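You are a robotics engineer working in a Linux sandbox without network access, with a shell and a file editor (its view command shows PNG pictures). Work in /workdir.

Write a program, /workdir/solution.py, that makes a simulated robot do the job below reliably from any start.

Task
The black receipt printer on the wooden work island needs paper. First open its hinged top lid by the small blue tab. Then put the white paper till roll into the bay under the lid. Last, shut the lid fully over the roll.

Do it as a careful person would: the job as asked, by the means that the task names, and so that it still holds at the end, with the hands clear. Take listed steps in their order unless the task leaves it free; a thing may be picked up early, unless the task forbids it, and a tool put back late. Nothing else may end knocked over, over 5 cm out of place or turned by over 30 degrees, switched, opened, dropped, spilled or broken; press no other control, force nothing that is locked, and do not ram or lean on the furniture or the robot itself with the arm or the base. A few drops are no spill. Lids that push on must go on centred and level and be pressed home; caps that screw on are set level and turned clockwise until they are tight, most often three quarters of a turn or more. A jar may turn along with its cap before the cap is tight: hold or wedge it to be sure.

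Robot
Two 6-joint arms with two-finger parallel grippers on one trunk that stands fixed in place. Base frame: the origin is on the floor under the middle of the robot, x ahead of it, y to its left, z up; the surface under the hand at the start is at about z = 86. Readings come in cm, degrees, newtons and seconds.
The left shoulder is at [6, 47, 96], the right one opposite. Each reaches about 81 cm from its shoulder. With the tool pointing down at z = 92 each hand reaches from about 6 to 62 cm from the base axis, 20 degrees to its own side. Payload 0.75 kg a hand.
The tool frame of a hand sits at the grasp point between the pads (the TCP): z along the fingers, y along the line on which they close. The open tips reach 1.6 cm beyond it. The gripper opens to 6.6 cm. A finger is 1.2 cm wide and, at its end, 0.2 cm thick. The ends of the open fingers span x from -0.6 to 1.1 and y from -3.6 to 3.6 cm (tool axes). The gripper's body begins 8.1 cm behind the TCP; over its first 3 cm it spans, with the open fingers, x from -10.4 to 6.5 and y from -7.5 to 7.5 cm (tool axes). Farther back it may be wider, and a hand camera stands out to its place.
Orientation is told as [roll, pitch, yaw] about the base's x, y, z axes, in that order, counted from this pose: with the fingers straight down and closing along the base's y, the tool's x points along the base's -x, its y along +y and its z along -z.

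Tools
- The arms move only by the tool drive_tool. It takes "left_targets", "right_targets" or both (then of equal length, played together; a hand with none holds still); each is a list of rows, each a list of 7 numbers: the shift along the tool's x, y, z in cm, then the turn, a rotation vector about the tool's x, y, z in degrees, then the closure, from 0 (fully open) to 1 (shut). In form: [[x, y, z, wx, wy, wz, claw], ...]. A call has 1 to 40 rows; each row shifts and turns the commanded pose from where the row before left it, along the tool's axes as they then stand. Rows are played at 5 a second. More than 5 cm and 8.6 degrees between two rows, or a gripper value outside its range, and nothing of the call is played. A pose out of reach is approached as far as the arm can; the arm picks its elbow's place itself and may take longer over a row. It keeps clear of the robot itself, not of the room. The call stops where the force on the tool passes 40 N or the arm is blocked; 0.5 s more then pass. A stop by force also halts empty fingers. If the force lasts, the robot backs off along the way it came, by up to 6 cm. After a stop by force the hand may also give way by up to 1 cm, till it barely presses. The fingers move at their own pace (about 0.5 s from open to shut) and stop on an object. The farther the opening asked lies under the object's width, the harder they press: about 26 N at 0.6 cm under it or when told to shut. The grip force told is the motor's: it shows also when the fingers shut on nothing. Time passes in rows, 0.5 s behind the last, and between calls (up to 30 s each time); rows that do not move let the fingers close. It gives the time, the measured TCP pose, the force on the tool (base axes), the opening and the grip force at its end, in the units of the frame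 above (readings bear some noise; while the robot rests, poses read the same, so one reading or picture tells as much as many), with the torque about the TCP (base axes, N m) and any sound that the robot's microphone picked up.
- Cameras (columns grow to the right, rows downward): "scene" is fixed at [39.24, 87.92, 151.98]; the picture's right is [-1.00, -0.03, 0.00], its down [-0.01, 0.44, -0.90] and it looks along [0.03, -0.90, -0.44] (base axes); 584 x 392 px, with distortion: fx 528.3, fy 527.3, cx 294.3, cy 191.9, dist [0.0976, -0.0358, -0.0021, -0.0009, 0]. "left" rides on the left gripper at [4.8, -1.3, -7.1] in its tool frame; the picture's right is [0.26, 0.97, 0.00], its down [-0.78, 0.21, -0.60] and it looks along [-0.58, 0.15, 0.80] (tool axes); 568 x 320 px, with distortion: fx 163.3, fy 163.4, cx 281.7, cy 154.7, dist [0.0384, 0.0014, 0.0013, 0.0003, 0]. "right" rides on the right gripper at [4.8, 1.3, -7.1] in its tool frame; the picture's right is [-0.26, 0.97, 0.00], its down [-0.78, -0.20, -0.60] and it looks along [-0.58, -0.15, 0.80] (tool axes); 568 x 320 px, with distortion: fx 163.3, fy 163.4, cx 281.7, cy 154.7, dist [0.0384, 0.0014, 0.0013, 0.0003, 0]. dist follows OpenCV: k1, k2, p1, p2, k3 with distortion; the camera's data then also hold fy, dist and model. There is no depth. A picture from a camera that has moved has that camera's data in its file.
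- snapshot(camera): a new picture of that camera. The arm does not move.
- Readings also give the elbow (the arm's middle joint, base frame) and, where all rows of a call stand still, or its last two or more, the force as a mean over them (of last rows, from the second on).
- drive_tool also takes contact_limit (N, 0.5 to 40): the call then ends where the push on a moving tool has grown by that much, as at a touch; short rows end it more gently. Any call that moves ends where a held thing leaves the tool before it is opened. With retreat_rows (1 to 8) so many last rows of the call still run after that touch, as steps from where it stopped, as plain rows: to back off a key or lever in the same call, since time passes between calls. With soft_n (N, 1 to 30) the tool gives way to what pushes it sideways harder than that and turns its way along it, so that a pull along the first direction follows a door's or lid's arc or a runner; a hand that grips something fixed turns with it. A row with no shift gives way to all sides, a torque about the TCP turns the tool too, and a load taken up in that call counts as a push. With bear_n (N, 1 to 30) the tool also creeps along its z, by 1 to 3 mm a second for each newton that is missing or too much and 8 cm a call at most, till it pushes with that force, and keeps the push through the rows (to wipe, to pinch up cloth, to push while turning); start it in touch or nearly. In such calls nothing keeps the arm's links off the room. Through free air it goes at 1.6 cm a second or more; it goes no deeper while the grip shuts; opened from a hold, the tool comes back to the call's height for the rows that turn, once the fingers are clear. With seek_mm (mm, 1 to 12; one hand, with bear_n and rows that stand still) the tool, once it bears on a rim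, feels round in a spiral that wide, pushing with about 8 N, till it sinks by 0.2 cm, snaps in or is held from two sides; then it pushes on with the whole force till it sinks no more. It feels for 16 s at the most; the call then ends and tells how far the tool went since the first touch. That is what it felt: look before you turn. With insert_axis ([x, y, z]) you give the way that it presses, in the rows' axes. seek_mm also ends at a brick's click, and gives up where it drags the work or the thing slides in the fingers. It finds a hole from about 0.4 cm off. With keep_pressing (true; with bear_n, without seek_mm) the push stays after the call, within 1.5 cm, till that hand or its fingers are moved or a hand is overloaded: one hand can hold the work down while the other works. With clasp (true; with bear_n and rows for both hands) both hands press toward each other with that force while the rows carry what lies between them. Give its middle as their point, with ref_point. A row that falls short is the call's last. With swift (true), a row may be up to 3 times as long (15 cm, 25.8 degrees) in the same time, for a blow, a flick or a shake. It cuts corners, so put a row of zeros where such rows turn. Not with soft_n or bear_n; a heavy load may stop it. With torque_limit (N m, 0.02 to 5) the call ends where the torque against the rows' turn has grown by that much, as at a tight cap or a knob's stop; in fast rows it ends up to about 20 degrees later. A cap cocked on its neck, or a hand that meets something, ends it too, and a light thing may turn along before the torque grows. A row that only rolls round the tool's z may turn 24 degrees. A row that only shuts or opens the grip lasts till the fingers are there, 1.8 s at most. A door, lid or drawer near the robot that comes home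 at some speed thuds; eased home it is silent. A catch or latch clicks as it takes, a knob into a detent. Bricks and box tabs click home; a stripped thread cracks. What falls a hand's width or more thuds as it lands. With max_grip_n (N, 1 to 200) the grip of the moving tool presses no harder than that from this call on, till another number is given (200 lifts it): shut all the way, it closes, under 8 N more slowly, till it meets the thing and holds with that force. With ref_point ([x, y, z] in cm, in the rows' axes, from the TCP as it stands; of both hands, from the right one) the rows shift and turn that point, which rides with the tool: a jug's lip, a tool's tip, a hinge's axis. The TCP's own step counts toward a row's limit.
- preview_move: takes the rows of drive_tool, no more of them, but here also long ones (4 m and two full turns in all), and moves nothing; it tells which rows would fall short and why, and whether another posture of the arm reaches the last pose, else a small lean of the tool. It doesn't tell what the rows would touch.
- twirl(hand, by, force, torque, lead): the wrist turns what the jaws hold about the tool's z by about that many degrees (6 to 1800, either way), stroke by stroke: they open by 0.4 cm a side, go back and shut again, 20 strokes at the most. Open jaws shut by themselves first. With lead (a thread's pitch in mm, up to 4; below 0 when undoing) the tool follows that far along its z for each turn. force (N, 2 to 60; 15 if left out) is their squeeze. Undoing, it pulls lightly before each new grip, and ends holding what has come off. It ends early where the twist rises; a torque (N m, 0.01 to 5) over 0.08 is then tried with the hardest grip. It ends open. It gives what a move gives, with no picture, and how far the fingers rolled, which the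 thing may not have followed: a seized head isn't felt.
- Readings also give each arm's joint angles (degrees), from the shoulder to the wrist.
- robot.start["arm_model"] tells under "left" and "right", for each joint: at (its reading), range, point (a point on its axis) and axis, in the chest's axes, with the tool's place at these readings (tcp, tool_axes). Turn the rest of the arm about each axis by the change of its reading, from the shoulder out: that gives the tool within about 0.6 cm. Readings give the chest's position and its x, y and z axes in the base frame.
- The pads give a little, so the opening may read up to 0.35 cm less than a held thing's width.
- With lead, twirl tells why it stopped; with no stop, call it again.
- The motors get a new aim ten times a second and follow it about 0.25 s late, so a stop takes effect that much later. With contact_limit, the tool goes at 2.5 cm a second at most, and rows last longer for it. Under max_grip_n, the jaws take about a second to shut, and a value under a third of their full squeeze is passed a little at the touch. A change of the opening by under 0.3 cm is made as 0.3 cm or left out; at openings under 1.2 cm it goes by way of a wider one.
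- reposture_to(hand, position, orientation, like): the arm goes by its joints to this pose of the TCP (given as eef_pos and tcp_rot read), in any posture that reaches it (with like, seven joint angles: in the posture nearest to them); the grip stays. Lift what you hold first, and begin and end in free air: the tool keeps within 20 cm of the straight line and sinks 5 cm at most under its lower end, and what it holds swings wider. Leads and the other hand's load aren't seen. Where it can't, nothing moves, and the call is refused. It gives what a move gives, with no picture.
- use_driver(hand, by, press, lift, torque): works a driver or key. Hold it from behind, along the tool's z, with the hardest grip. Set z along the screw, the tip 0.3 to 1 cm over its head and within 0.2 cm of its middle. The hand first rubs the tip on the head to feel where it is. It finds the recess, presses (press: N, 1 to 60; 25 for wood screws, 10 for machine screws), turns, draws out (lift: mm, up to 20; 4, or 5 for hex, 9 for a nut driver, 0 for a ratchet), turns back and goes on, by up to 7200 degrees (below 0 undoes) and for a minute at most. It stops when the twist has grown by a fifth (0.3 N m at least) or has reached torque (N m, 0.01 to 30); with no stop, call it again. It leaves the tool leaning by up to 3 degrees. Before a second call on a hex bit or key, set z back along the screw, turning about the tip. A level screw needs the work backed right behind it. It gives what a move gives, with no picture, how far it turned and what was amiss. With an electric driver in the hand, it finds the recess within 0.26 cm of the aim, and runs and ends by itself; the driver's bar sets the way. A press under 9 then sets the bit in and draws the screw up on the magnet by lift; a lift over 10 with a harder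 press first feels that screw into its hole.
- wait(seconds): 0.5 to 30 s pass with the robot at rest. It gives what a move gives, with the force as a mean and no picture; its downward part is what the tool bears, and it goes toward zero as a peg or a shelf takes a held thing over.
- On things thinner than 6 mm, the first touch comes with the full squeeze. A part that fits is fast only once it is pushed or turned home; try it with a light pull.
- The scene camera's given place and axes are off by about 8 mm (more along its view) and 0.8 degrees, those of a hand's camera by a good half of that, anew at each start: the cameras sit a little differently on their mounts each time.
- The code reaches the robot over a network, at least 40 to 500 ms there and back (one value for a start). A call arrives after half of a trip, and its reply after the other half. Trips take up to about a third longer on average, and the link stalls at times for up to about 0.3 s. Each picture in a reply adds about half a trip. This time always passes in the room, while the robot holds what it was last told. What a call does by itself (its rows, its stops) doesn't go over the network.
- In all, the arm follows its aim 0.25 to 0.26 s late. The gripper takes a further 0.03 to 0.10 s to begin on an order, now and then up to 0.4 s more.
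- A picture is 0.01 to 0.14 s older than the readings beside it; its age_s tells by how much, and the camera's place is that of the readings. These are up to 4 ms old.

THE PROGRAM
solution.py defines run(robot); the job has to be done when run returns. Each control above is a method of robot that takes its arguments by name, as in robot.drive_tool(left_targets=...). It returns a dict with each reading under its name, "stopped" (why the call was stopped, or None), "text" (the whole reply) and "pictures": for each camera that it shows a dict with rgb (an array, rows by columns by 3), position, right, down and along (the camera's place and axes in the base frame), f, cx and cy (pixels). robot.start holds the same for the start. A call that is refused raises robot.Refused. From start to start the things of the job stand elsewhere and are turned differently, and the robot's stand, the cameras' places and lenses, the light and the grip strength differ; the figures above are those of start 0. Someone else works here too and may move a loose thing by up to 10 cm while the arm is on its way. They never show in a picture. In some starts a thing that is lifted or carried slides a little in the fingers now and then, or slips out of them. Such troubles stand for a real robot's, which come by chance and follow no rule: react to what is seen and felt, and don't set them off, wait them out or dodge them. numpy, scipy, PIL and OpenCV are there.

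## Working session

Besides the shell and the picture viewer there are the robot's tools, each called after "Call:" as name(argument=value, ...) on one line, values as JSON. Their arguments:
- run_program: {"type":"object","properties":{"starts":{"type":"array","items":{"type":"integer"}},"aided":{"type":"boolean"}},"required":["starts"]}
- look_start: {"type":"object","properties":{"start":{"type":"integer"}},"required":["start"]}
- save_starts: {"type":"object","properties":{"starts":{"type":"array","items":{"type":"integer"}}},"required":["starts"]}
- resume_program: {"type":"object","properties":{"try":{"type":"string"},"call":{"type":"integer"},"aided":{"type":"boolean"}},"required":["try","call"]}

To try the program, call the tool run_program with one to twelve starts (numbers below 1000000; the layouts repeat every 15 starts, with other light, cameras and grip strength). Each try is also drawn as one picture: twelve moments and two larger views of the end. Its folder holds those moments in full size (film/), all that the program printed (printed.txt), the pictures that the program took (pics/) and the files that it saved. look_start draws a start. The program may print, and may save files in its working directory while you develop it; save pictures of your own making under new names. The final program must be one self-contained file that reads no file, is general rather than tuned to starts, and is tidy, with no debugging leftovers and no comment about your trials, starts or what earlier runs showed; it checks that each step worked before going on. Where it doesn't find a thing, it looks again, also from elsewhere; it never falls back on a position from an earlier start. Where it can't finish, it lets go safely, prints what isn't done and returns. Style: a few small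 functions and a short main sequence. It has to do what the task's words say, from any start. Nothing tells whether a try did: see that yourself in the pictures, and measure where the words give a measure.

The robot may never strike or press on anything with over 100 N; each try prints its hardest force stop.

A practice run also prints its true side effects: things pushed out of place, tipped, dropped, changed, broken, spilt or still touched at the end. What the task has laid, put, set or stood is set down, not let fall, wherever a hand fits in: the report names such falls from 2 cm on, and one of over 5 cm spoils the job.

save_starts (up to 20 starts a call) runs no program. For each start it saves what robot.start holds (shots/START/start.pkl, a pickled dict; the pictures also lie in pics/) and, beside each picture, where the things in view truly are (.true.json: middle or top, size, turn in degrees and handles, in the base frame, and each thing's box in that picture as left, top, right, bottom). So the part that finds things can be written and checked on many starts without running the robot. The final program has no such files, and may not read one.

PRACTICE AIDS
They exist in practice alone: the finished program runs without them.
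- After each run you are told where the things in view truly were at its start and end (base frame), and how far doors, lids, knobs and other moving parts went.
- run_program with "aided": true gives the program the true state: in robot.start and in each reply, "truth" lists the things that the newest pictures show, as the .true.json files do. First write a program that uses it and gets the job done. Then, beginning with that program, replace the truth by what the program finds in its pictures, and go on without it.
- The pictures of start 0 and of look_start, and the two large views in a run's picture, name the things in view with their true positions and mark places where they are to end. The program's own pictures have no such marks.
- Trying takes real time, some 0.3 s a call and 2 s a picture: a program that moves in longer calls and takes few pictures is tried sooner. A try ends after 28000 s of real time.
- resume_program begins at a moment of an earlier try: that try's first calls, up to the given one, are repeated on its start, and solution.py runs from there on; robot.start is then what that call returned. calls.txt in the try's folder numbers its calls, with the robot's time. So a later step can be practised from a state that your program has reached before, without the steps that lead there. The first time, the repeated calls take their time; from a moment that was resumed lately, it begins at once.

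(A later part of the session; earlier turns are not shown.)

Call:
run_program(starts=[1,0,5,10], aided=true)

```text
start 1: the program ran to its end; ended at 73 s after 32 calls; force stops 0; side effects: none; picture: runs/013_start1/film.png
truly, at the start (base frame, cm): receipt printer lid middle [57.6, 5.9, 95.5], turned to -0.0 degrees (shut 0.0, open 95.0); till roll middle [46.8, -20.0, 88.8], turned -84.0 degrees
truly, at the end (base frame, cm): receipt printer lid middle [65.9, 5.8, 103.2], turned to 92.6 degrees (shut 0.0, open 95.0); till roll middle [46.8, -20.0, 88.8], turned -84.0 degrees; receipt roll bay top [58.1, 6.0, 87.5], turned -91.0 degrees; receipt print button middle [55.4, -2.6, 91.9], slid to -0.0 (shut 0.0, open 0.3); receipt printer middle [51.3, 4.1, 90.4], turned -91.0 degrees; balm applicator middle [68.0, -46.0, 90.4], turned 90.0 degrees; clutch bag middle [72.0, -15.0, 88.0], turned 90.0 degrees; maker stamp middle [80.0, 32.0, 96.6], slid to -0.0 (shut 0.0, open 1.6)
truly, parts that move: receipt printer lid turns from 0 (shut) to 95 (open) degrees: -0 at the start, -0 to 92.6 on the way, 92.6 at the end; receipt print button slides from 0 (shut) to 3 (open) mm: -0 at the start, -0 to -0 on the way, -0 at the end; maker stamp slides from 0 (shut) to 16 (open) mm: -0 at the start, -0 to -0 on the way, -0 at the end
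[116. -48. -44.]  
l t35.5 n2 goal[ 46.1  10.2  97.1 -20.   80.  -90. ] err[0.12 0.02 0.06] F[ 3. -1.  5.] o6.61 q[116. -48. -44.]  
l t38.1 n9 goal[ 49.1   4.8  97.1 -20.   80.  -90. ] err[-0.03  0.16 -0.19] F[-12.   9.   3.] o6.61 q[103. -52. -39.]  
  look left #3 lens[-0.33  0.31  0.24] 0.77 lid:-0.0[57.6, 6.0, 95.5] roll:[46.8, -20.0, 88.8]0
l t40.0 n4 goal[ 49.1   4.8  98.5 -20.   80.  -90. ] err[-0.04 -0.09 -0.31] F[  1.   1. -10.] o6.61 q[102. -53. -37.]  
l t41.8 n5 goal[ 49.    4.9  99.5 -20.   82.5 -90. ] err[-0.06 -0.06 -1.26] F[ 15. -13. -12.] o6.61 q[103. -52. -39.]  
l t43.0 n2 goal[ 49.    5.  100.3 -20.   84.5 -90. ] err[-0.12 -0.04 -1.  ] F[ 8. -6. -6.] o6.61 q[103. -50. -41.]  
l t44.2 n2 goal[ 49.1   5.1 101.1 -20.   86.4 -90. ] err[-0.02 -0.06 -0.42] F[ 9. -7. -6.] o6.61 q[103. -48. -42.]  
l t45.4 n2 goal[ 49.2   5.2 101.9 -20.   88.3 -90. ] err[-0.08 -0.06 -0.6 ] F[ 4. -3. -8.] o6.61 q[103. -47. -44.]  
l t46.6 n2 goal[ 49.4   5.3 102.6 -20.   90.2 -90. ] err[-0.1  -0.07 -0.5 ] F[ 4. -6. -7.] o6.61 q[103. -46. -45.]  
l t48.0 n3 goal[ 49.5   5.4 103.4 -20.   92.1 -90. ] err[-0.01 -0.15 -0.27] F[-0.  0. -7.] o6.61 q[103. -44. -47.]  
l t49.3 n3 goal[ 49.8   5.5 104.1 -20.   94.  -90. ] err[-0.02 -0.1  -0.24] F[-11.   6.   3.] o6.61 q[102. -44. -48.]  
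l t55.3 n26 goal[ 64.3   4.9 114.3   0.   85.  -90. ] err[-0.06 -0.28  0.14] F[-20.  14.  -6.] o6.61 q[59. -1.  2.]  
l t57.3 n6 goal[ 54.4  12.4 114.4   0.   85.  -90. ] err[ 0.11 -0.15  0.2 ] F[ 13. -10.   3.] o6.61 q[ 98.  -1. -12.]  
r t59.7 n8 goal[ 39.9   0.3 103.3   0.   32.   90. ] err[-0.08 -0.05 -0.12] F[ 2.  0. -8.] o0.0 q[64. -3. 55.]  
r t63.5 n15 goal[ 36.9 -27.8 109.    0.   15.    0. ] err[-0.03  0.03 -0.14] F[12.  9.  4.] o6.61 q[95. -3. 76.]  
l t68.1 n19 goal[ 49.1   8.1 103.    0.   28.    0. ] err[ 0.04 -0.12  0.12] F[-15.  14.  -7.] o6.61 q[64. -3. 62.]  
  look left #4 lens[-0.33  0.31  0.24] 0.77 lid:92.6[65.9, 5.8, 103.2] roll:[46.8, -20.0, 88.8]0
    fit prin 0.72 at[64.86  5.07 95.42] d[-0.25  1.02  0.38] r[ 0.9  1.  -0.6] lid 93.3
    fit prin 0.73 at[64.84  5.05 95.46] d[-0.41  1.62 -0.21] r[1.2 2.7 1.3] lid 94.0
    fit prin 0.58 at[64.28  5.21 95.16] d[-1.03 -1.39  0.55] r[ 2.1 -0.5 -3.7] lid 91.5
    cal left skew[-1.8 -1.7 -4. ] shift[-0.34 -2.2   0.3 ] change[ 0.16 -1.1  -0.61]
  scene lid:92.6[65.9, 5.8, 103.2] roll:[46.8, -20.0, 88.8]0
l t72.5 n14 goal[ 37.3  36.2 109.    0.   15.    0. ] err[ 0.25 -0.35  0.55] F[11. -5.  5.] o6.61 q[100.  -2.  80.]

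start 0: the program ran to its end; ended at 63 s after 28 calls; force stops 0; side effects: none; picture: runs/013_start0/film.png
truly, at the start (base frame, cm): receipt printer lid middle [57.6, 0.9, 95.5], turned to -0.0 degrees (shut 0.0, open 95.0); till roll middle [52.1, -17.6, 88.8], turned 99.0 degrees; receipt print button middle [55.4, -7.7, 91.9], slid to -0.0 (shut 0.0, open 0.3); receipt printer middle [51.2, -1.1, 90.4], turned -90.0 degrees
truly, at the end (base frame, cm): receipt printer lid middle [66.0, 0.9, 103.2], turned to 93.4 degrees (shut 0.0, open 95.0); till roll middle [52.1, -17.6, 88.8], turned 99.0 degrees; receipt roll bay top [58.0, 0.9, 87.5], turned -90.0 degrees; receipt printer middle [51.2, -1.1, 90.4], turned -90.0 degrees; balm applicator middle [68.0, -51.0, 90.4], turned 90.0 degrees; clutch bag middle [72.0, -20.0, 88.0], turned 90.0 degrees; maker stamp middle [80.0, 27.0, 96.6], slid to -0.0 (shut 0.0, open 1.6)
truly, parts that move: receipt printer lid turns from 0 (shut) to 95 (open) degrees: -0 at the start, -0 to 93.4 on the way, 93.4 at the end; receipt print button slides from 0 (shut) to 3 (open) mm: -0 at the start, -0 to -0 on the way, -0 at the end; maker stamp slides from 0 (shut) to 16 (open) mm: -0 at the start, -0 to -0 on the way, -0 at the end
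26.9 n7 goal[40.4 -3.8 87.5  0.  32.  90. ] err[0.1  0.73 2.44] F[-4. -3. 21.] o0.0 q[93.  2. 28.]  
l t28.5 n5 goal[ 46.7   6.1  97.4 -20.   80.  -90. ] err[-0.11  0.09 -0.17] F[-12.   8.   4.] o6.61 q[113. -37. -45.]  
l t31.0 n9 goal[ 49.7   0.8  97.4 -20.   80.  -90. ] err[0.09 0.01 0.22] F[-13.  10.   3.] o6.61 q[ 97. -42. -39.]  
  look left #3 lens[ 0.46 -0.46 -0.27] 0.77 lid:-0.0[57.6, 1.0, 95.5] roll:[52.1, -17.6, 88.8]0
l t32.6 n4 goal[ 49.7   0.8  98.8 -20.   80.  -90. ] err[ 0.01 -0.13  0.09] F[ 8. -6. -9.] o6.61 q[ 97. -43. -38.]  
l t34.1 n4 goal[ 49.6   0.9  99.9 -20.   82.5 -90. ] err[-0.12  0.06 -0.89] F[ 17. -12.  -8.] o6.61 q[ 98. -42. -40.]  
l t35.1 n2 goal[ 49.6   1.  100.7 -20.   84.5 -90. ] err[-0.22  0.1  -1.56] F[ 10.  -9. -10.] o6.61 q[ 98. -41. -41.]  
l t36.2 n2 goal[ 49.7   1.1 101.5 -20.   86.4 -90. ] err[-0.09  0.05 -1.11] F[ 8. -6. -8.] o6.61 q[ 98. -38. -42.]  
l t37.2 n2 goal[ 49.8   1.2 102.2 -20.   88.3 -90. ] err[-0.2  -0.04 -1.03] F[ 6. -5. -8.] o6.61 q[ 98. -37. -44.]  
l t38.2 n2 goal[ 50.    1.3 103.  -20.   90.2 -90. ] err[-0.19  0.   -1.06] F[10. -7. -8.] o6.61 q[ 98. -35. -45.]  
l t39.5 n3 goal[ 50.2   1.4 103.7 -20.   92.1 -90. ] err[-0.12 -0.13 -0.33] F[-0.  0. -9.] o6.61 q[ 98. -34. -47.]  
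l t40.7 n3 goal[ 50.4   1.5 104.4 -20.   94.  -90. ] err[-0.15 -0.22 -0.57] F[-14.  10.   4.] o6.61 q[ 97. -33. -48.]  
l t46.5 n26 goal[ 64.6   0.5 114.8   0.   85.  -90. ] err[-0.33 -0.32 -0.15] F[-25.  19.  -8.] o6.61 q[45. -0.  9.]  
l t48.6 n7 goal[ 54.6   7.8 114.9   0.   85.  -90. ] err[ 0.1  -0.3  -0.45] F[ 15. -13.   2.] o6.61 q[90.  0. -8.]  
r t50.8 n8 goal[ 40.4  -3.8 103.7   0.   32.   90. ] err[ 0.13 -0.18  0.28] F[-0.  1. -8.] o0.0 q[76.  3. 55.]  
r t54.4 n15 goal[ 37.9 -32.  109.4   0.   15.    0. ] err[-0.09  0.04  0.2 ] F[10.  6.  4.] o6.55 q[97.  3. 80.]  
l t58.9 n19 goal[ 49.6   4.1 103.4   0.   28.    0. ] err[-0.   -0.01  0.04] F[-19.  16.  -9.] o6.61 q[55.  7. 64.]  
  look left #4 lens[ 0.46 -0.46 -0.27] 0.77 lid:93.4[66.0, 0.9, 103.2] roll:[52.1, -17.6, 88.8]0
    fit prin 0.59 at[65.44 -0.05 95.24] d[-0.23 -0.28 -0.16] r[-0.4 -1.1  1.7] lid 90.1
    fit prin 0.58 at[65.51 -0.14 95.21] d[-0.24  0.62 -0.91] r[-0.6  1.3  4.6] lid 89.9
    fit prin 0.51 at[64.82  0.29 95.21] d[-1.21 -2.32 -0.13] r[ 1.9 -2.5 -3.9] lid 91.5
  scene lid:93.4[66.0, 0.9, 103.2] roll:[52.1, -17.6, 88.8]0
l t62.8 n14 goal[ 37.4  32.  109.4   0.   15.    0. ] err[-0.21 -0.08  0.11] F[14. -5.  6.] o6.61 q[100.   7.  77.]

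start 5: the program ran to its end; ended at 71 s after 29 calls; force stops 0; side effects: none; picture: runs/013_start5/film.png
truly, at the start (base frame, cm): receipt printer lid middle [62.6, 5.9, 95.5], turned to -0.0 degrees (shut 0.0, open 95.0); till roll middle [47.8, -19.8, 88.8], turned 70.0 degrees
truly, at the end (base frame, cm): receipt printer lid middle [68.4, 5.9, 102.9], turned to 74.6 degrees (shut 0.0, open 95.0); till roll middle [47.8, -19.8, 88.8], turned 70.0 degrees; receipt roll bay top [63.0, 5.9, 87.5], turned -90.0 degrees; receipt printer middle [56.2, 3.9, 90.4], turned -90.0 degrees; leather patch middle [79.0, 15.0, 86.3], turned 90.0 degrees; maker stamp middle [85.0, 32.0, 96.6], slid to -0.0 (shut 0.0, open 1.6); balm applicator middle [73.0, -46.0, 90.4], turned 90.0 degrees; clutch bag middle [77.0, -15.0, 88.0], turned 90.0 degrees; stamp guide middle [85.0, 30.5, 91.0], turned 180.0 degrees; leather patch middle [89.0, 15.0, 86.3], turned 90.0 degrees
truly, parts that move: receipt printer lid turns from 0 (shut) to 95 (open) degrees: -0 at the start, -0 to 74.6 on the way, 74.6 at the end; receipt print button slides from 0 (shut) to 3 (open) mm: -0 at the start, -0 to -0 on the way, -0 at the end; maker stamp slides from 0 (shut) to 16 (open) mm: -0 at the start, -0 to -0 on the way, -0 at the end
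 
l t34.0 n5 goal[ 51.4  11.7  97.5 -20.   80.  -90. ] err[-0.03  0.05 -0.27] F[-12.   6.   4.] o6.6 q[112. -38. -45.]  
l t36.7 n9 goal[ 54.3   6.3  97.5 -20.   80.  -90. ] err[0.17 0.21 0.24] F[-14.   9.   2.] o6.6 q[ 98. -42. -40.]  
l t37.9 n1 goal[ 54.3   6.3  97.5 -20.   80.  -90. ] err[-0.01 -0.16  0.16] F[-12.   8.   5.] o6.6 q[ 97. -42. -39.]  
  look left #3 lens[0.38 0.17 0.34] 0.89 lid:-0.0[62.6, 5.9, 95.5] roll:[47.8, -19.8, 88.8]0
l t40.2 n4 goal[ 54.3   6.3  98.9 -20.   80.  -90. ] err[-0.    0.01 -0.27] F[ -1.   0. -10.] o6.6 q[ 97. -44. -38.]  
l t42.0 n4 goal[ 54.3   6.4  99.9 -20.   82.5 -90. ] err[ 0.02 -0.02 -0.98] F[ 16. -11.  -8.] o6.6 q[ 98. -42. -40.]  
l t43.3 n2 goal[ 54.3   6.5 100.7 -20.   84.5 -90. ] err[-0.04  0.1  -1.71] F[ 14. -10. -10.] o6.6 q[ 98. -40. -41.]  
l t44.6 n2 goal[ 54.3   6.6 101.5 -20.   86.4 -90. ] err[-0.09  0.1  -1.05] F[ 5. -2. -8.] o6.6 q[ 98. -39. -43.]  
l t46.0 n2 goal[ 54.4   6.7 102.3 -20.   88.3 -90. ] err[-0.03  0.15 -1.01] F[11. -7. -8.] o6.6 q[ 98. -37. -44.]  
l t47.7 n3 goal[ 54.6   6.8 103.  -20.   90.2 -90. ] err[ 0.11  0.1  -0.47] F[-1.  0. -8.] o6.6 q[ 98. -35. -46.]  
l t49.1 n2 goal[ 54.8   6.9 103.8 -20.   92.1 -90. ] err[ 0.02  0.06 -0.3 ] F[-1. -0. -8.] o6.6 q[ 97. -34. -47.]  
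l t50.6 n3 goal[ 55.    7.  104.5 -20.   94.  -90. ] err[ 0.12  0.07 -0.46] F[-14.   8.   3.] o6.6 q[ 97. -32. -48.]  
l t55.4 n26 goal[ 69.2   5.7 114.8   0.   85.  -90. ] err[-5.61 -0.06 -1.36] F[-9. 15.  4.] o6.6 q[ 64. -44.  -1.]  
l t58.2 n7 goal[ 59.3  13.1 114.9   0.   85.  -90. ] err[-5.28  0.31 -1.22] F[ 15. -10.   2.] o6.6 q[100.  -8. -12.]  
r t61.3 n10 goal[ 45.2   1.8 103.7   0.   32.   90. ] err[-0.07 -0.02 -0.37] F[-16. -22.  -9.] o0.0 q[53. -4. 59.]  
r t65.3 n15 goal[ 42.6 -26.4 109.5   0.   15.    0. ] err[0.02 0.03 0.06] F[15. 10.  6.] o6.6 q[86. -4. 76.]  
l t67.3 n21 goal[ 54.5   9.7 103.5   0.   28.    0. ] err[-1.37  3.64  7.62] F[-9.  8. -2.] o6.6 q[ 99. -27.  -1.]  
  look left #4 lens[0.38 0.17 0.34] 0.89 lid:74.6[68.4, 5.9, 102.9] roll:[47.8, -19.8, 88.8]0
    fit prin 0.85 at[69.87  5.44 95.02] d[-0.61 -0.27 -0.44] r[ 0.8 -1.4  1.1] lid 77.6
    fit prin 0.79 at[69.9   5.36 94.96] d[0.97 1.07 0.37] r[-0.  -2.2  5.2] lid 76.6
    cal left skew[6.6 2.7 1.7] shift[ 0.18 -1.45  0.2 ] change[1.14 0.8  0.72]
  scene lid:74.6[68.4, 5.9, 102.9] roll:[47.8, -19.8, 88.8]0
l t71.2 n14 goal[ 42.4  37.6 109.5   0.   15.    0. ] err[  8.98 -22.54   0.89] F[ 14. -10.  -3.] o6.6 q[106. -46.   2.]

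start 10: the program ran to its end; ended at 69 s after 29 calls; force stops 0; side effects: none; picture: runs/013_start10/film.png
truly, at the start (base frame, cm): receipt printer lid middle [57.6, 15.9, 95.5], turned to -0.0 degrees (shut 0.0, open 95.0); till roll middle [49.4, -16.6, 88.8], turned 7.0 degrees
truly, at the end (base frame, cm): receipt printer lid middle [65.9, 15.8, 103.2], turned to 92.9 degrees (shut 0.0, open 95.0); till roll middle [49.4, -16.6, 88.8], turned 7.0 degrees; receipt roll bay top [58.0, 15.9, 87.5], turned -91.0 degrees; receipt print button middle [55.4, 7.3, 91.9], slid to -0.0 (shut 0.0, open 0.3); receipt printer middle [51.2, 14.0, 90.4], turned -91.0 degrees; balm applicator middle [68.0, -36.0, 90.4], turned 90.0 degrees; clutch bag middle [72.0, -5.0, 88.0], turned 90.0 degrees; maker stamp middle [80.0, 42.0, 96.6], slid to -0.0 (shut 0.0, open 1.6)
truly, parts that move: receipt printer lid turns from 0 (shut) to 95 (open) degrees: -0 at the start, -0 to 92.9 on the way, 92.9 at the end; receipt print button slides from 0 (shut) to 3 (open) mm: -0 at the start, -0 to -0 on the way, -0 at the end; maker stamp slides from 0 (shut) to 16 (open) mm: -0 at the start, -0 to -0 on the way, -0 at the end
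.   2.] o6.6 q[131. -43. -51.]  
l t31.2 n2 goal[ 46.6  21.9  96.  -20.   80.  -90. ] err[ 0.06 -0.05  0.23] F[  3.  -0. -10.] o6.6 q[131. -43. -51.]  
l t33.7 n9 goal[ 49.5  16.6  96.  -20.   80.  -90. ] err[-0.07  0.11  0.17] F[-11.   6.   3.] o6.6 q[120. -43. -47.]  
  look left #3 lens[-0.03 -0.02  0.14] 0.81 lid:-0.0[57.6, 15.9, 95.5] roll:[49.4, -16.6, 88.8]0
l t35.6 n4 goal[ 49.5  16.6  97.4 -20.   80.  -90. ] err[-0.03  0.   -0.05] F[ -1.   1. -10.] o6.6 q[120. -44. -45.]  
l t37.5 n5 goal[ 49.5  16.7  98.5 -20.   82.5 -90. ] err[-0.17  0.03 -1.03] F[13. -8. -9.] o6.6 q[120. -44. -46.]  
l t38.6 n2 goal[ 49.5  16.8  99.3 -20.   84.5 -90. ] err[-0.18  0.05 -0.89] F[ 6. -3. -7.] o6.6 q[120. -43. -48.]  
l t39.7 n2 goal[ 49.5  16.9 100.1 -20.   86.4 -90. ] err[-0.08  0.05 -0.7 ] F[10. -4. -7.] o6.6 q[120. -42. -50.]  
l t40.8 n2 goal[ 49.6  17.  100.8 -20.   88.3 -90. ] err[-0.08  0.05 -0.73] F[10. -5. -7.] o6.6 q[120. -40. -51.]  
l t42.2 n3 goal[ 49.7  17.  101.6 -20.   90.2 -90. ] err[-0.02 -0.11 -0.35] F[-1. -1. -8.] o6.6 q[120. -40. -53.]  
l t43.3 n2 goal[ 49.9  17.1 102.3 -20.   92.1 -90. ] err[-0.03 -0.1  -0.24] F[-2. -0. -8.] o6.6 q[120. -38. -54.]  
l t44.7 n3 goal[ 50.1  17.2 103.1 -20.   94.  -90. ] err[-0.01 -0.16 -0.33] F[-12.   5.   4.] o6.6 q[119. -38. -56.]  
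l t50.7 n26 goal[ 64.6  16.3 113.4   0.   85.  -90. ] err[-0.11 -0.19  0.07] F[-16.   9.  -3.] o6.6 q[79.  0. -6.]  
l t52.7 n6 goal[ 54.7  23.7 113.5   0.   85.  -90. ] err[-0.02 -0.08 -0.38] F[13. -8.  2.] o6.6 q[110.   1. -15.]  
r t55.6 n11 goal[ 40.5  12.  102.2   0.   38.   90. ] err[-0.01  0.13 -0.82] F[-12. -24.  -8.] o0.0 q[31. -4. 62.]  
r t59.4 n15 goal[ 37.6 -16.  108.    0.   15.    0. ] err[0.13 0.11 0.14] F[11. 14.  6.] o6.6 q[82. -4. 76.]  
l t64.0 n19 goal[ 49.7  19.9 102.    0.   28.    0. ] err[ 0.02 -0.08  0.11] F[-12.   8.  -6.] o6.6 q[85.  0. 54.]  
  look left #4 lens[-0.03 -0.02  0.14] 0.81 lid:92.9[65.9, 15.8, 103.2] roll:[49.4, -16.6, 88.8]0
    fit prin 0.73 at[65.54 16.08 94.14] d[-0.19  0.2   0.13] r[0.8 1.  0.1] lid 92.5
    fit prin 0.67 at[65.56 15.95 94.16] d[-0.34  1.02 -0.77] r[0.5 2.8 2.5] lid 93.8
    fit prin 0.56 at[64.94 16.24 94.6 ] d[-1.35  1.95 -1.85] r[-3.1  1.8  4.2] lid 92.5
    cal left skew[ 0.8 -0.7  1.3] shift[-0.   -0.17 -1.14] change[ 0.06 -0.07 -0.45]
  scene lid:92.9[65.9, 15.8, 103.2] roll:[49.4, -16.6, 88.8]0
l t68.5 n14 goal[ 37.8  48.  108.    0.   15.    0. ] err[-0.28 -0.11 -0.04] F[10. -0.  3.] o6.6 q[103.   1.  80.]
```

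```bash
cd /workdir && cat build.sh && cat src/a_base.py && cat src/b_view.py
```

```text
#!/bin/sh
cd /workdir; cat src/a_base.py src/b_view.py src/c_arm.py src/d_job.py $@ > solution.py; python3 -m py_compile solution.py; rm -rf __pycache__
"""Load the receipt printer: lift its lid by the blue tab, put the till roll in, press the lid shut.

Lengths are in cm and angles in degrees. Places on the printer are given in its own frame: the
origin is the middle of the lid's hinge, x points from the tab to the hinge and z is up.
"""
from dataclasses import dataclass, replace
from itertools import product

import cv2
import numpy as np
from scipy.ndimage import map_coordinates
from scipy.spatial.transform import Rotation

X, Y, Z = np.eye(3)
DOWN = np.diag([-1.0, 1.0, -1.0])

# The arms: link lengths, the farthest useful wrist, the fingers' ends in the tool frame.
UPPER_ARM, FOREARM, HAND, REACH = 30.58, 30.0, 20.0, 59.7
FINGERTIP = np.array([0.33, 0.0, 1.6])
HALF_GAP = 3.3

# The printer as rounded boxes (low corner, high corner, edge radius), and the roll.
PARTS = {
    "body": ((-15.1, -6.5, -9.15), (-0.1, 6.5, -0.5), 0.75),
    "tray": ((-28.65, -5.0, -9.1), (-14.5, 5.0, -7.1), 0.3),
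    "keypad": ((-14.05, -10.5, -9.1), (-4.05, -6.0, -4.1), 0.3),
    "lid": ((-15.1, -6.5, -0.35), (-0.1, 6.5, 0.75), 0.3),
    "tab": ((-17.2, -2.55, -0.1), (-15.1, 2.55, 0.7), 0.2),
}
TAB = np.array([-16.15, 0.0, 0.4])
BAY_FLOOR = np.array([-7.6, 0.0, -7.9])
HINGE_HEIGHT, TABLE_HEIGHT = 9.4, 86.0
ROLL_RADIUS, ROLL_LENGTH = 3.1, 5.7

DARK, BLUE, WHITE = range(3)
GOOD_FIT = 0.6


class Failed(Exception):
    """A step that could not be done."""


def unit(vector):
    return np.asarray(vector) / np.linalg.norm(vector, axis=-1, keepdims=True)


def turn(vector):
    return Rotation.from_rotvec(np.radians(vector)).as_matrix()


def turn_vector(axes):
    return np.degrees(Rotation.from_matrix(axes).as_rotvec())


def bearing(vector):
    return np.degrees(np.arctan2(vector[1], vector[0]))


@dataclass
class Thing:
    """A rigid pose, with the lid's angle for the printer and how well a picture bore it out."""
    place: np.ndarray
    axes: np.ndarray
    lid: float = 0.0
    score: float = 0.0

    def at(self, local):
        return self.place + np.asarray(local) @ self.axes.T

    def local(self, point):
        return (point - self.place) @ self.axes

    def on_lid(self, local, angle):
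        return self.at(turn(angle * Y) @ local)

    def moved(self, step, pivot):
        spin = turn(step[3:6])
        place = pivot + spin @ (self.place - pivot) + step[:3]
        return Thing(place, spin @ self.axes, self.lid + step[6])

    def levelled(self):
        return replace(self, axes=turn(bearing(self.axes[:, 0]) * Z))


# ---------------------------------------------------------------- seeing

def white_balanced(rgb):
    """Takes the colour cast out, going by the dark and dull pixels."""
    high, low = rgb.max(2), rgb.min(2)
    dull = rgb[(high > 20) & (high < 100) & (low > 0.55 * high)]
    grey = np.median(dull, axis=0) if len(dull) else np.ones(3)
    return rgb * grey.mean() / grey


class View:
    """A picture, split into tones that rise outward across the edge of a dark, blue or white thing."""

    def __init__(self, picture):
        self.place = np.array(picture["position"], float)
        self.axes = Rotation.from_matrix([picture["right"], picture["down"], picture["along"]]).as_matrix()
        self.lens = np.array([[picture["f"], 0, picture["cx"]],
                              [0, picture.get("fy", picture["f"]), picture["cy"]], [0, 0, 1]])
        self.distortion = np.array(picture.get("dist", np.zeros(5)), float)
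        rgb = white_balanced(cv2.GaussianBlur(picture["rgb"].astype(np.float32), (0, 0), 0.7))
        red, blue, high, low = rgb[..., 0], rgb[..., 2], rgb.max(2), rgb.min(2)
        self.tones = np.array([2 * high - low, np.clip(700 * (red - blue) / (red + blue + 30), -130, -20),
                               high - 2 * low])
        self.hidden = np.ones(red.shape, np.uint8)
        self.hidden[3:-3, 3:-3] = 0

    def pixels(self, points):
        seen = (np.reshape(points, (-1, 3)) - self.place) @ self.axes.T
        seen[:, 2] = np.maximum(seen[:, 2], 0.3 * np.hypot(seen[:, 0], seen[:, 1]))
        return cv2.projectPoints(seen, np.zeros(3), np.zeros(3), self.lens, self.distortion)[0][:, 0]

    def ray(self, pixel):
        flat = cv2.undistortPoints(np.array([[pixel]], float), self.lens, self.distortion)[0, 0]
        return unit(np.append(flat, 1.0)) @ self.axes

    def at_height(self, pixel, height):
        ray = self.ray(pixel)
        return self.place + ray * (height - self.place[2]) / min(ray[2], -0.02)

    def hide(self, points):
        cv2.fillConvexPoly(self.hidden, cv2.convexHull(np.int32(self.pixels(points))), 1)

    def shows(self, pixels):
        return map_coordinates(self.hidden, pixels.T[::-1], order=0, cval=1) == 0

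    def blobs(self, tone, below):
        """The middles of the largest patches where this tone is that low."""
        patches = np.uint8((self.tones[tone] < below) & (self.hidden == 0))
        _, _, stats, middles = cv2.connectedComponentsWithStats(patches)
        areas = stats[:, cv2.CC_STAT_AREA]
        return [middles[i] for i in np.argsort(-areas) if i > 0 and areas[i] >= 6][:40]

    def edges(self, tones, pixels, normals, reach):
        """How far along each normal the tone rises most steeply, and by how much it rises."""
        offsets = np.arange(-reach - 1, reach + 1.01, 0.25)
        spots = pixels[:, None] + normals[:, None] * offsets[:, None]
        layers = np.broadcast_to(tones[:, None], spots.shape[:2])
        profile = map_coordinates(self.tones, [layers, spots[..., 1], spots[..., 0]], order=1, mode="nearest")
        rise, offsets = profile[:, 8:] - profile[:, :-8], offsets[4:-4]
        best = (np.minimum(rise, 200) * (1 - 0.4 * (offsets / reach) ** 2)).argmax(1)
        return offsets[best], rise[np.arange(len(best)), best]


# An outline is an array of rows: point, outward direction, direction along the edge, tone, on the lid.

def line_outline(start, end, outward, tone, gap=1.0, hinged=False):
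    count = max(2, int(np.linalg.norm(np.subtract(end, start)) / gap))
    points = np.linspace(start, end, 2 * count + 1)[1::2]
    rest = np.r_[outward, unit(np.subtract(end, start)), tone, hinged]
    return np.c_[points, np.tile(rest, (count, 1))]


def turned_outline(rows, axes):
    return np.c_[(rows[:, :9].reshape(-1, 3) @ axes.T).reshape(-1, 9), rows[:, 9:]]


def box_outline(box, eye, **style):
    low, high, radius = box
    ends = np.array([np.add(low, radius), np.subtract(high, radius)])
    lines = []
    for along, corner, side in product(range(3), product((0, 1), repeat=2), (-1, 1)):
        across = [(along + 1) % 3, (along + 2) % 3]
        edge, outward = ends.copy(), np.zeros(3)
        edge[:, across] = ends[corner, across]
        u, v = (eye - edge[0])[across]
        angle = np.arctan2(v, u) + side * np.arccos(min(1.0, radius / np.hypot(u, v)))
        outward[across] = np.cos(angle), np.sin(angle)
        if np.all(outward[across] * np.subtract(corner, 0.5) >= 0):
            lines.append(line_outline(*(edge + radius * outward), outward, **style))
    return np.vstack(lines) if lines else np.zeros((0, 11))


def box_depth(box, eye, points):
    """Where the ray to each point enters the box: 1 at the point itself, infinite if it misses."""
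    rays = points - eye + 1e-9
    first, second = (np.add(box[0], 0.1) - eye) / rays, (np.subtract(box[1], 0.1) - eye) / rays
    enter, leave = np.minimum(first, second).max(1), np.maximum(first, second).min(1)
    return np.where((enter < leave) & (leave > 0), enter, np.inf)


def printer_outline(eye, lid):
    """The black parts' edges against the room, and the edges of the tab."""
    frames = {name: turn(lid * Y * (name in ("lid", "tab"))) for name in PARTS}
    outlines = []
    for name, box in PARTS.items():
        style = dict(tone=BLUE, gap=0.5) if name == "tab" else dict(tone=DARK)
        rows = box_outline(box, eye @ frames[name], hinged=name in ("lid", "tab"), **style)
        rows = turned_outline(rows, frames[name])
        for other in PARTS.keys() - {name}:
            for beyond in (0.0, 0.5):
                points = rows[:, :3] + beyond * rows[:, 3:6]
                depth = box_depth(PARTS[other], eye @ frames[other], points @ frames[other])
                rows = rows[depth > (1.0 if name == "tab" else 1e6)]
        outlines.append(rows)
    return np.vstack(outlines)


def roll_outline(eye, lid):
    """The two sides of a cylinder about z, and the rims of its ends as far as they show."""
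    half, facing = ROLL_LENGTH / 2, np.arctan2(eye[1], eye[0])
    flank = np.arccos(min(1.0, ROLL_RADIUS / np.hypot(eye[0], eye[1])))
    rows = []
    for side in (-1, 1):
        out = np.array([np.cos(facing + side * flank), np.sin(facing + side * flank), 0.0])
        rows.append(line_outline(ROLL_RADIUS * out - half * Z, ROLL_RADIUS * out + half * Z, out, WHITE, 0.4))
        face_shows = side * eye[2] > half
        for angle in np.linspace(-np.pi, np.pi, 36, endpoint=False):
            out = np.array([np.cos(facing + angle), np.sin(facing + angle), 0.0])
            if face_shows or abs(angle) < flank:
                outward = out if face_shows else side * Z
                rows.append(np.r_[ROLL_RADIUS * out + side * half * Z, outward, np.cross(Z, out), WHITE, 0])
    return np.vstack(rows)


def finger_outline(eye, lid):
    """The edges of the two open fingers that the hand's camera sees, in the tool frame."""
    edges = [((-0.29, 3.34, 1.2), (-1.9, 3.75, -3.4), (-1, -0.3, 0), 0.35),
             ((0.1, 3.3, 1.6), (0.56, 3.3, 1.6), (0, -1, 0.3), 0.08),
             ((0.92, 3.7, 1.1), (1.55, 4.94, -1.9), (1, 0, 1), 0.24)]
    return np.vstack([line_outline(*(np.array(edge[:3]) * [1, side, 1]), DARK, edge[3])
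                      for edge in edges for side in (-1, 1)])


def match(view, outline, thing, pivot, reach):
    """For the outline's points in view: the miss to the nearest edge, its strength, the miss's slopes."""
    rows = turned_outline(outline(thing.local(view.place), thing.lid), thing.axes)
    rows[:, :3] += thing.place
    if len(rows):
        rows = rows[view.shows(view.pixels(rows[:, :3]))]
    if len(rows) < 20:
        return np.zeros(0), np.zeros(0), np.zeros((0, 7))
    points = rows[:, :3]
    pixels = view.pixels(points)

    def drift(direction):
        return (view.pixels(points + 0.01 * direction) - pixels) / 0.01

    normals = unit(drift(rows[:, 6:9]) + 1e-9)[:, ::-1] * [-1, 1]
    normals *= np.sign((normals * drift(rows[:, 3:6])).sum(1))[:, None]
    slide = np.array([(normals * drift(axis)).sum(1) for axis in (X, Y, Z)]).T
    swing = np.radians(np.cross(points - pivot, slide))
    hinge = np.radians(np.cross(points - thing.place, slide)) @ thing.axes[:, 1] * rows[:, 10]
    return *view.edges(rows[:, 9], pixels, normals, reach), np.c_[slide, swing, hinge]


def fit(view, outline, guess, spread, pivot=None, reaches=(14, 10, 7, 5, 3, 3)):
    """Move a thing till its outline lies on the picture's edges.

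    spread tells how unsure the guess is in x, y, z, about x, y, z through the pivot, and in the
    lid's angle. The result's score is the share of the outline that found an edge.
    """
    pivot = guess.place if pivot is None else pivot
    stiffness, step = 1 / np.maximum(spread, 1e-3) ** 2, np.zeros(7)
    for reach in reaches:
        miss, strength, slopes = match(view, outline, guess.moved(step, pivot), pivot + step[:3], reach)
        change = np.zeros(7)
        for width in (reach, reach / 2, reach / 4, reach / 5, reach / 5):
            weights = (strength > 15) / (1 + ((miss - slopes @ change) / width) ** 2) / 4
            change = np.linalg.solve(slopes.T * weights @ slopes + np.diag(stiffness),
                                     slopes.T * weights @ miss - stiffness * step)
        step += change
    thing = guess.moved(step, pivot)
    miss, strength, _ = match(view, outline, thing, pivot, 3)
    thing.score = np.sum((abs(miss) < 1.5) & (strength > 15)) / (len(miss) + 8)
    return thing


def best_of(things, enough=1.0):
    """The best fit, or None if none is good; the search ends at the first that is good enough."""
    best = None
    for thing in things:
        if thing.score > (best.score if best else GOOD_FIT):
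            best = thing
            if best.score >= enough:
                break
    return best


def printer_guesses(view, lid):
    """Upright printers on the table with their tab on a blue patch of the picture."""
    tab = turn(lid * Y) @ TAB
    places = [view.at_height(pixel, TABLE_HEIGHT + HINGE_HEIGHT + tab[2]) for pixel in view.blobs(BLUE, -80)]
    for yaw, place in product((0, 20, -20, 40, -40, 60, -60), places):
        if 15 < place[0] < 85 and abs(place[1]) < 70:
            yield Thing(place - turn(yaw * Z) @ tab, turn(yaw * Z), lid)


def aligned_guesses(view, printer, pivot):
    """The printer as expected, then as a skewed hand would see it with its tab on a blue patch."""
    yield printer
    expected = unit(printer.on_lid(TAB, printer.lid) - view.place)
    for pixel in view.blobs(BLUE, -80)[:6]:
        spin = np.degrees(np.cross(expected, view.ray(pixel)))
        if np.linalg.norm(spin) < 20 and expected @ view.ray(pixel) > 0:
            yield printer.moved(np.r_[0, 0, 0, spin, 0], pivot)


def roll_guesses(view, table):
    """Rolls standing on the table under the white patches of the picture."""
    places = []
    for pixel in (pixel for level in (-190, -150, -110) for pixel in view.blobs(WHITE, level)[:8]):
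        place = view.at_height(pixel, table + ROLL_LENGTH) - ROLL_LENGTH / 2 * Z
        if 20 < place[0] < 75 and abs(place[1]) < 60 and all(np.linalg.norm(place - p) > 0.7 for p in places):
            places.append(place)
            yield Thing(place, np.eye(3))
```

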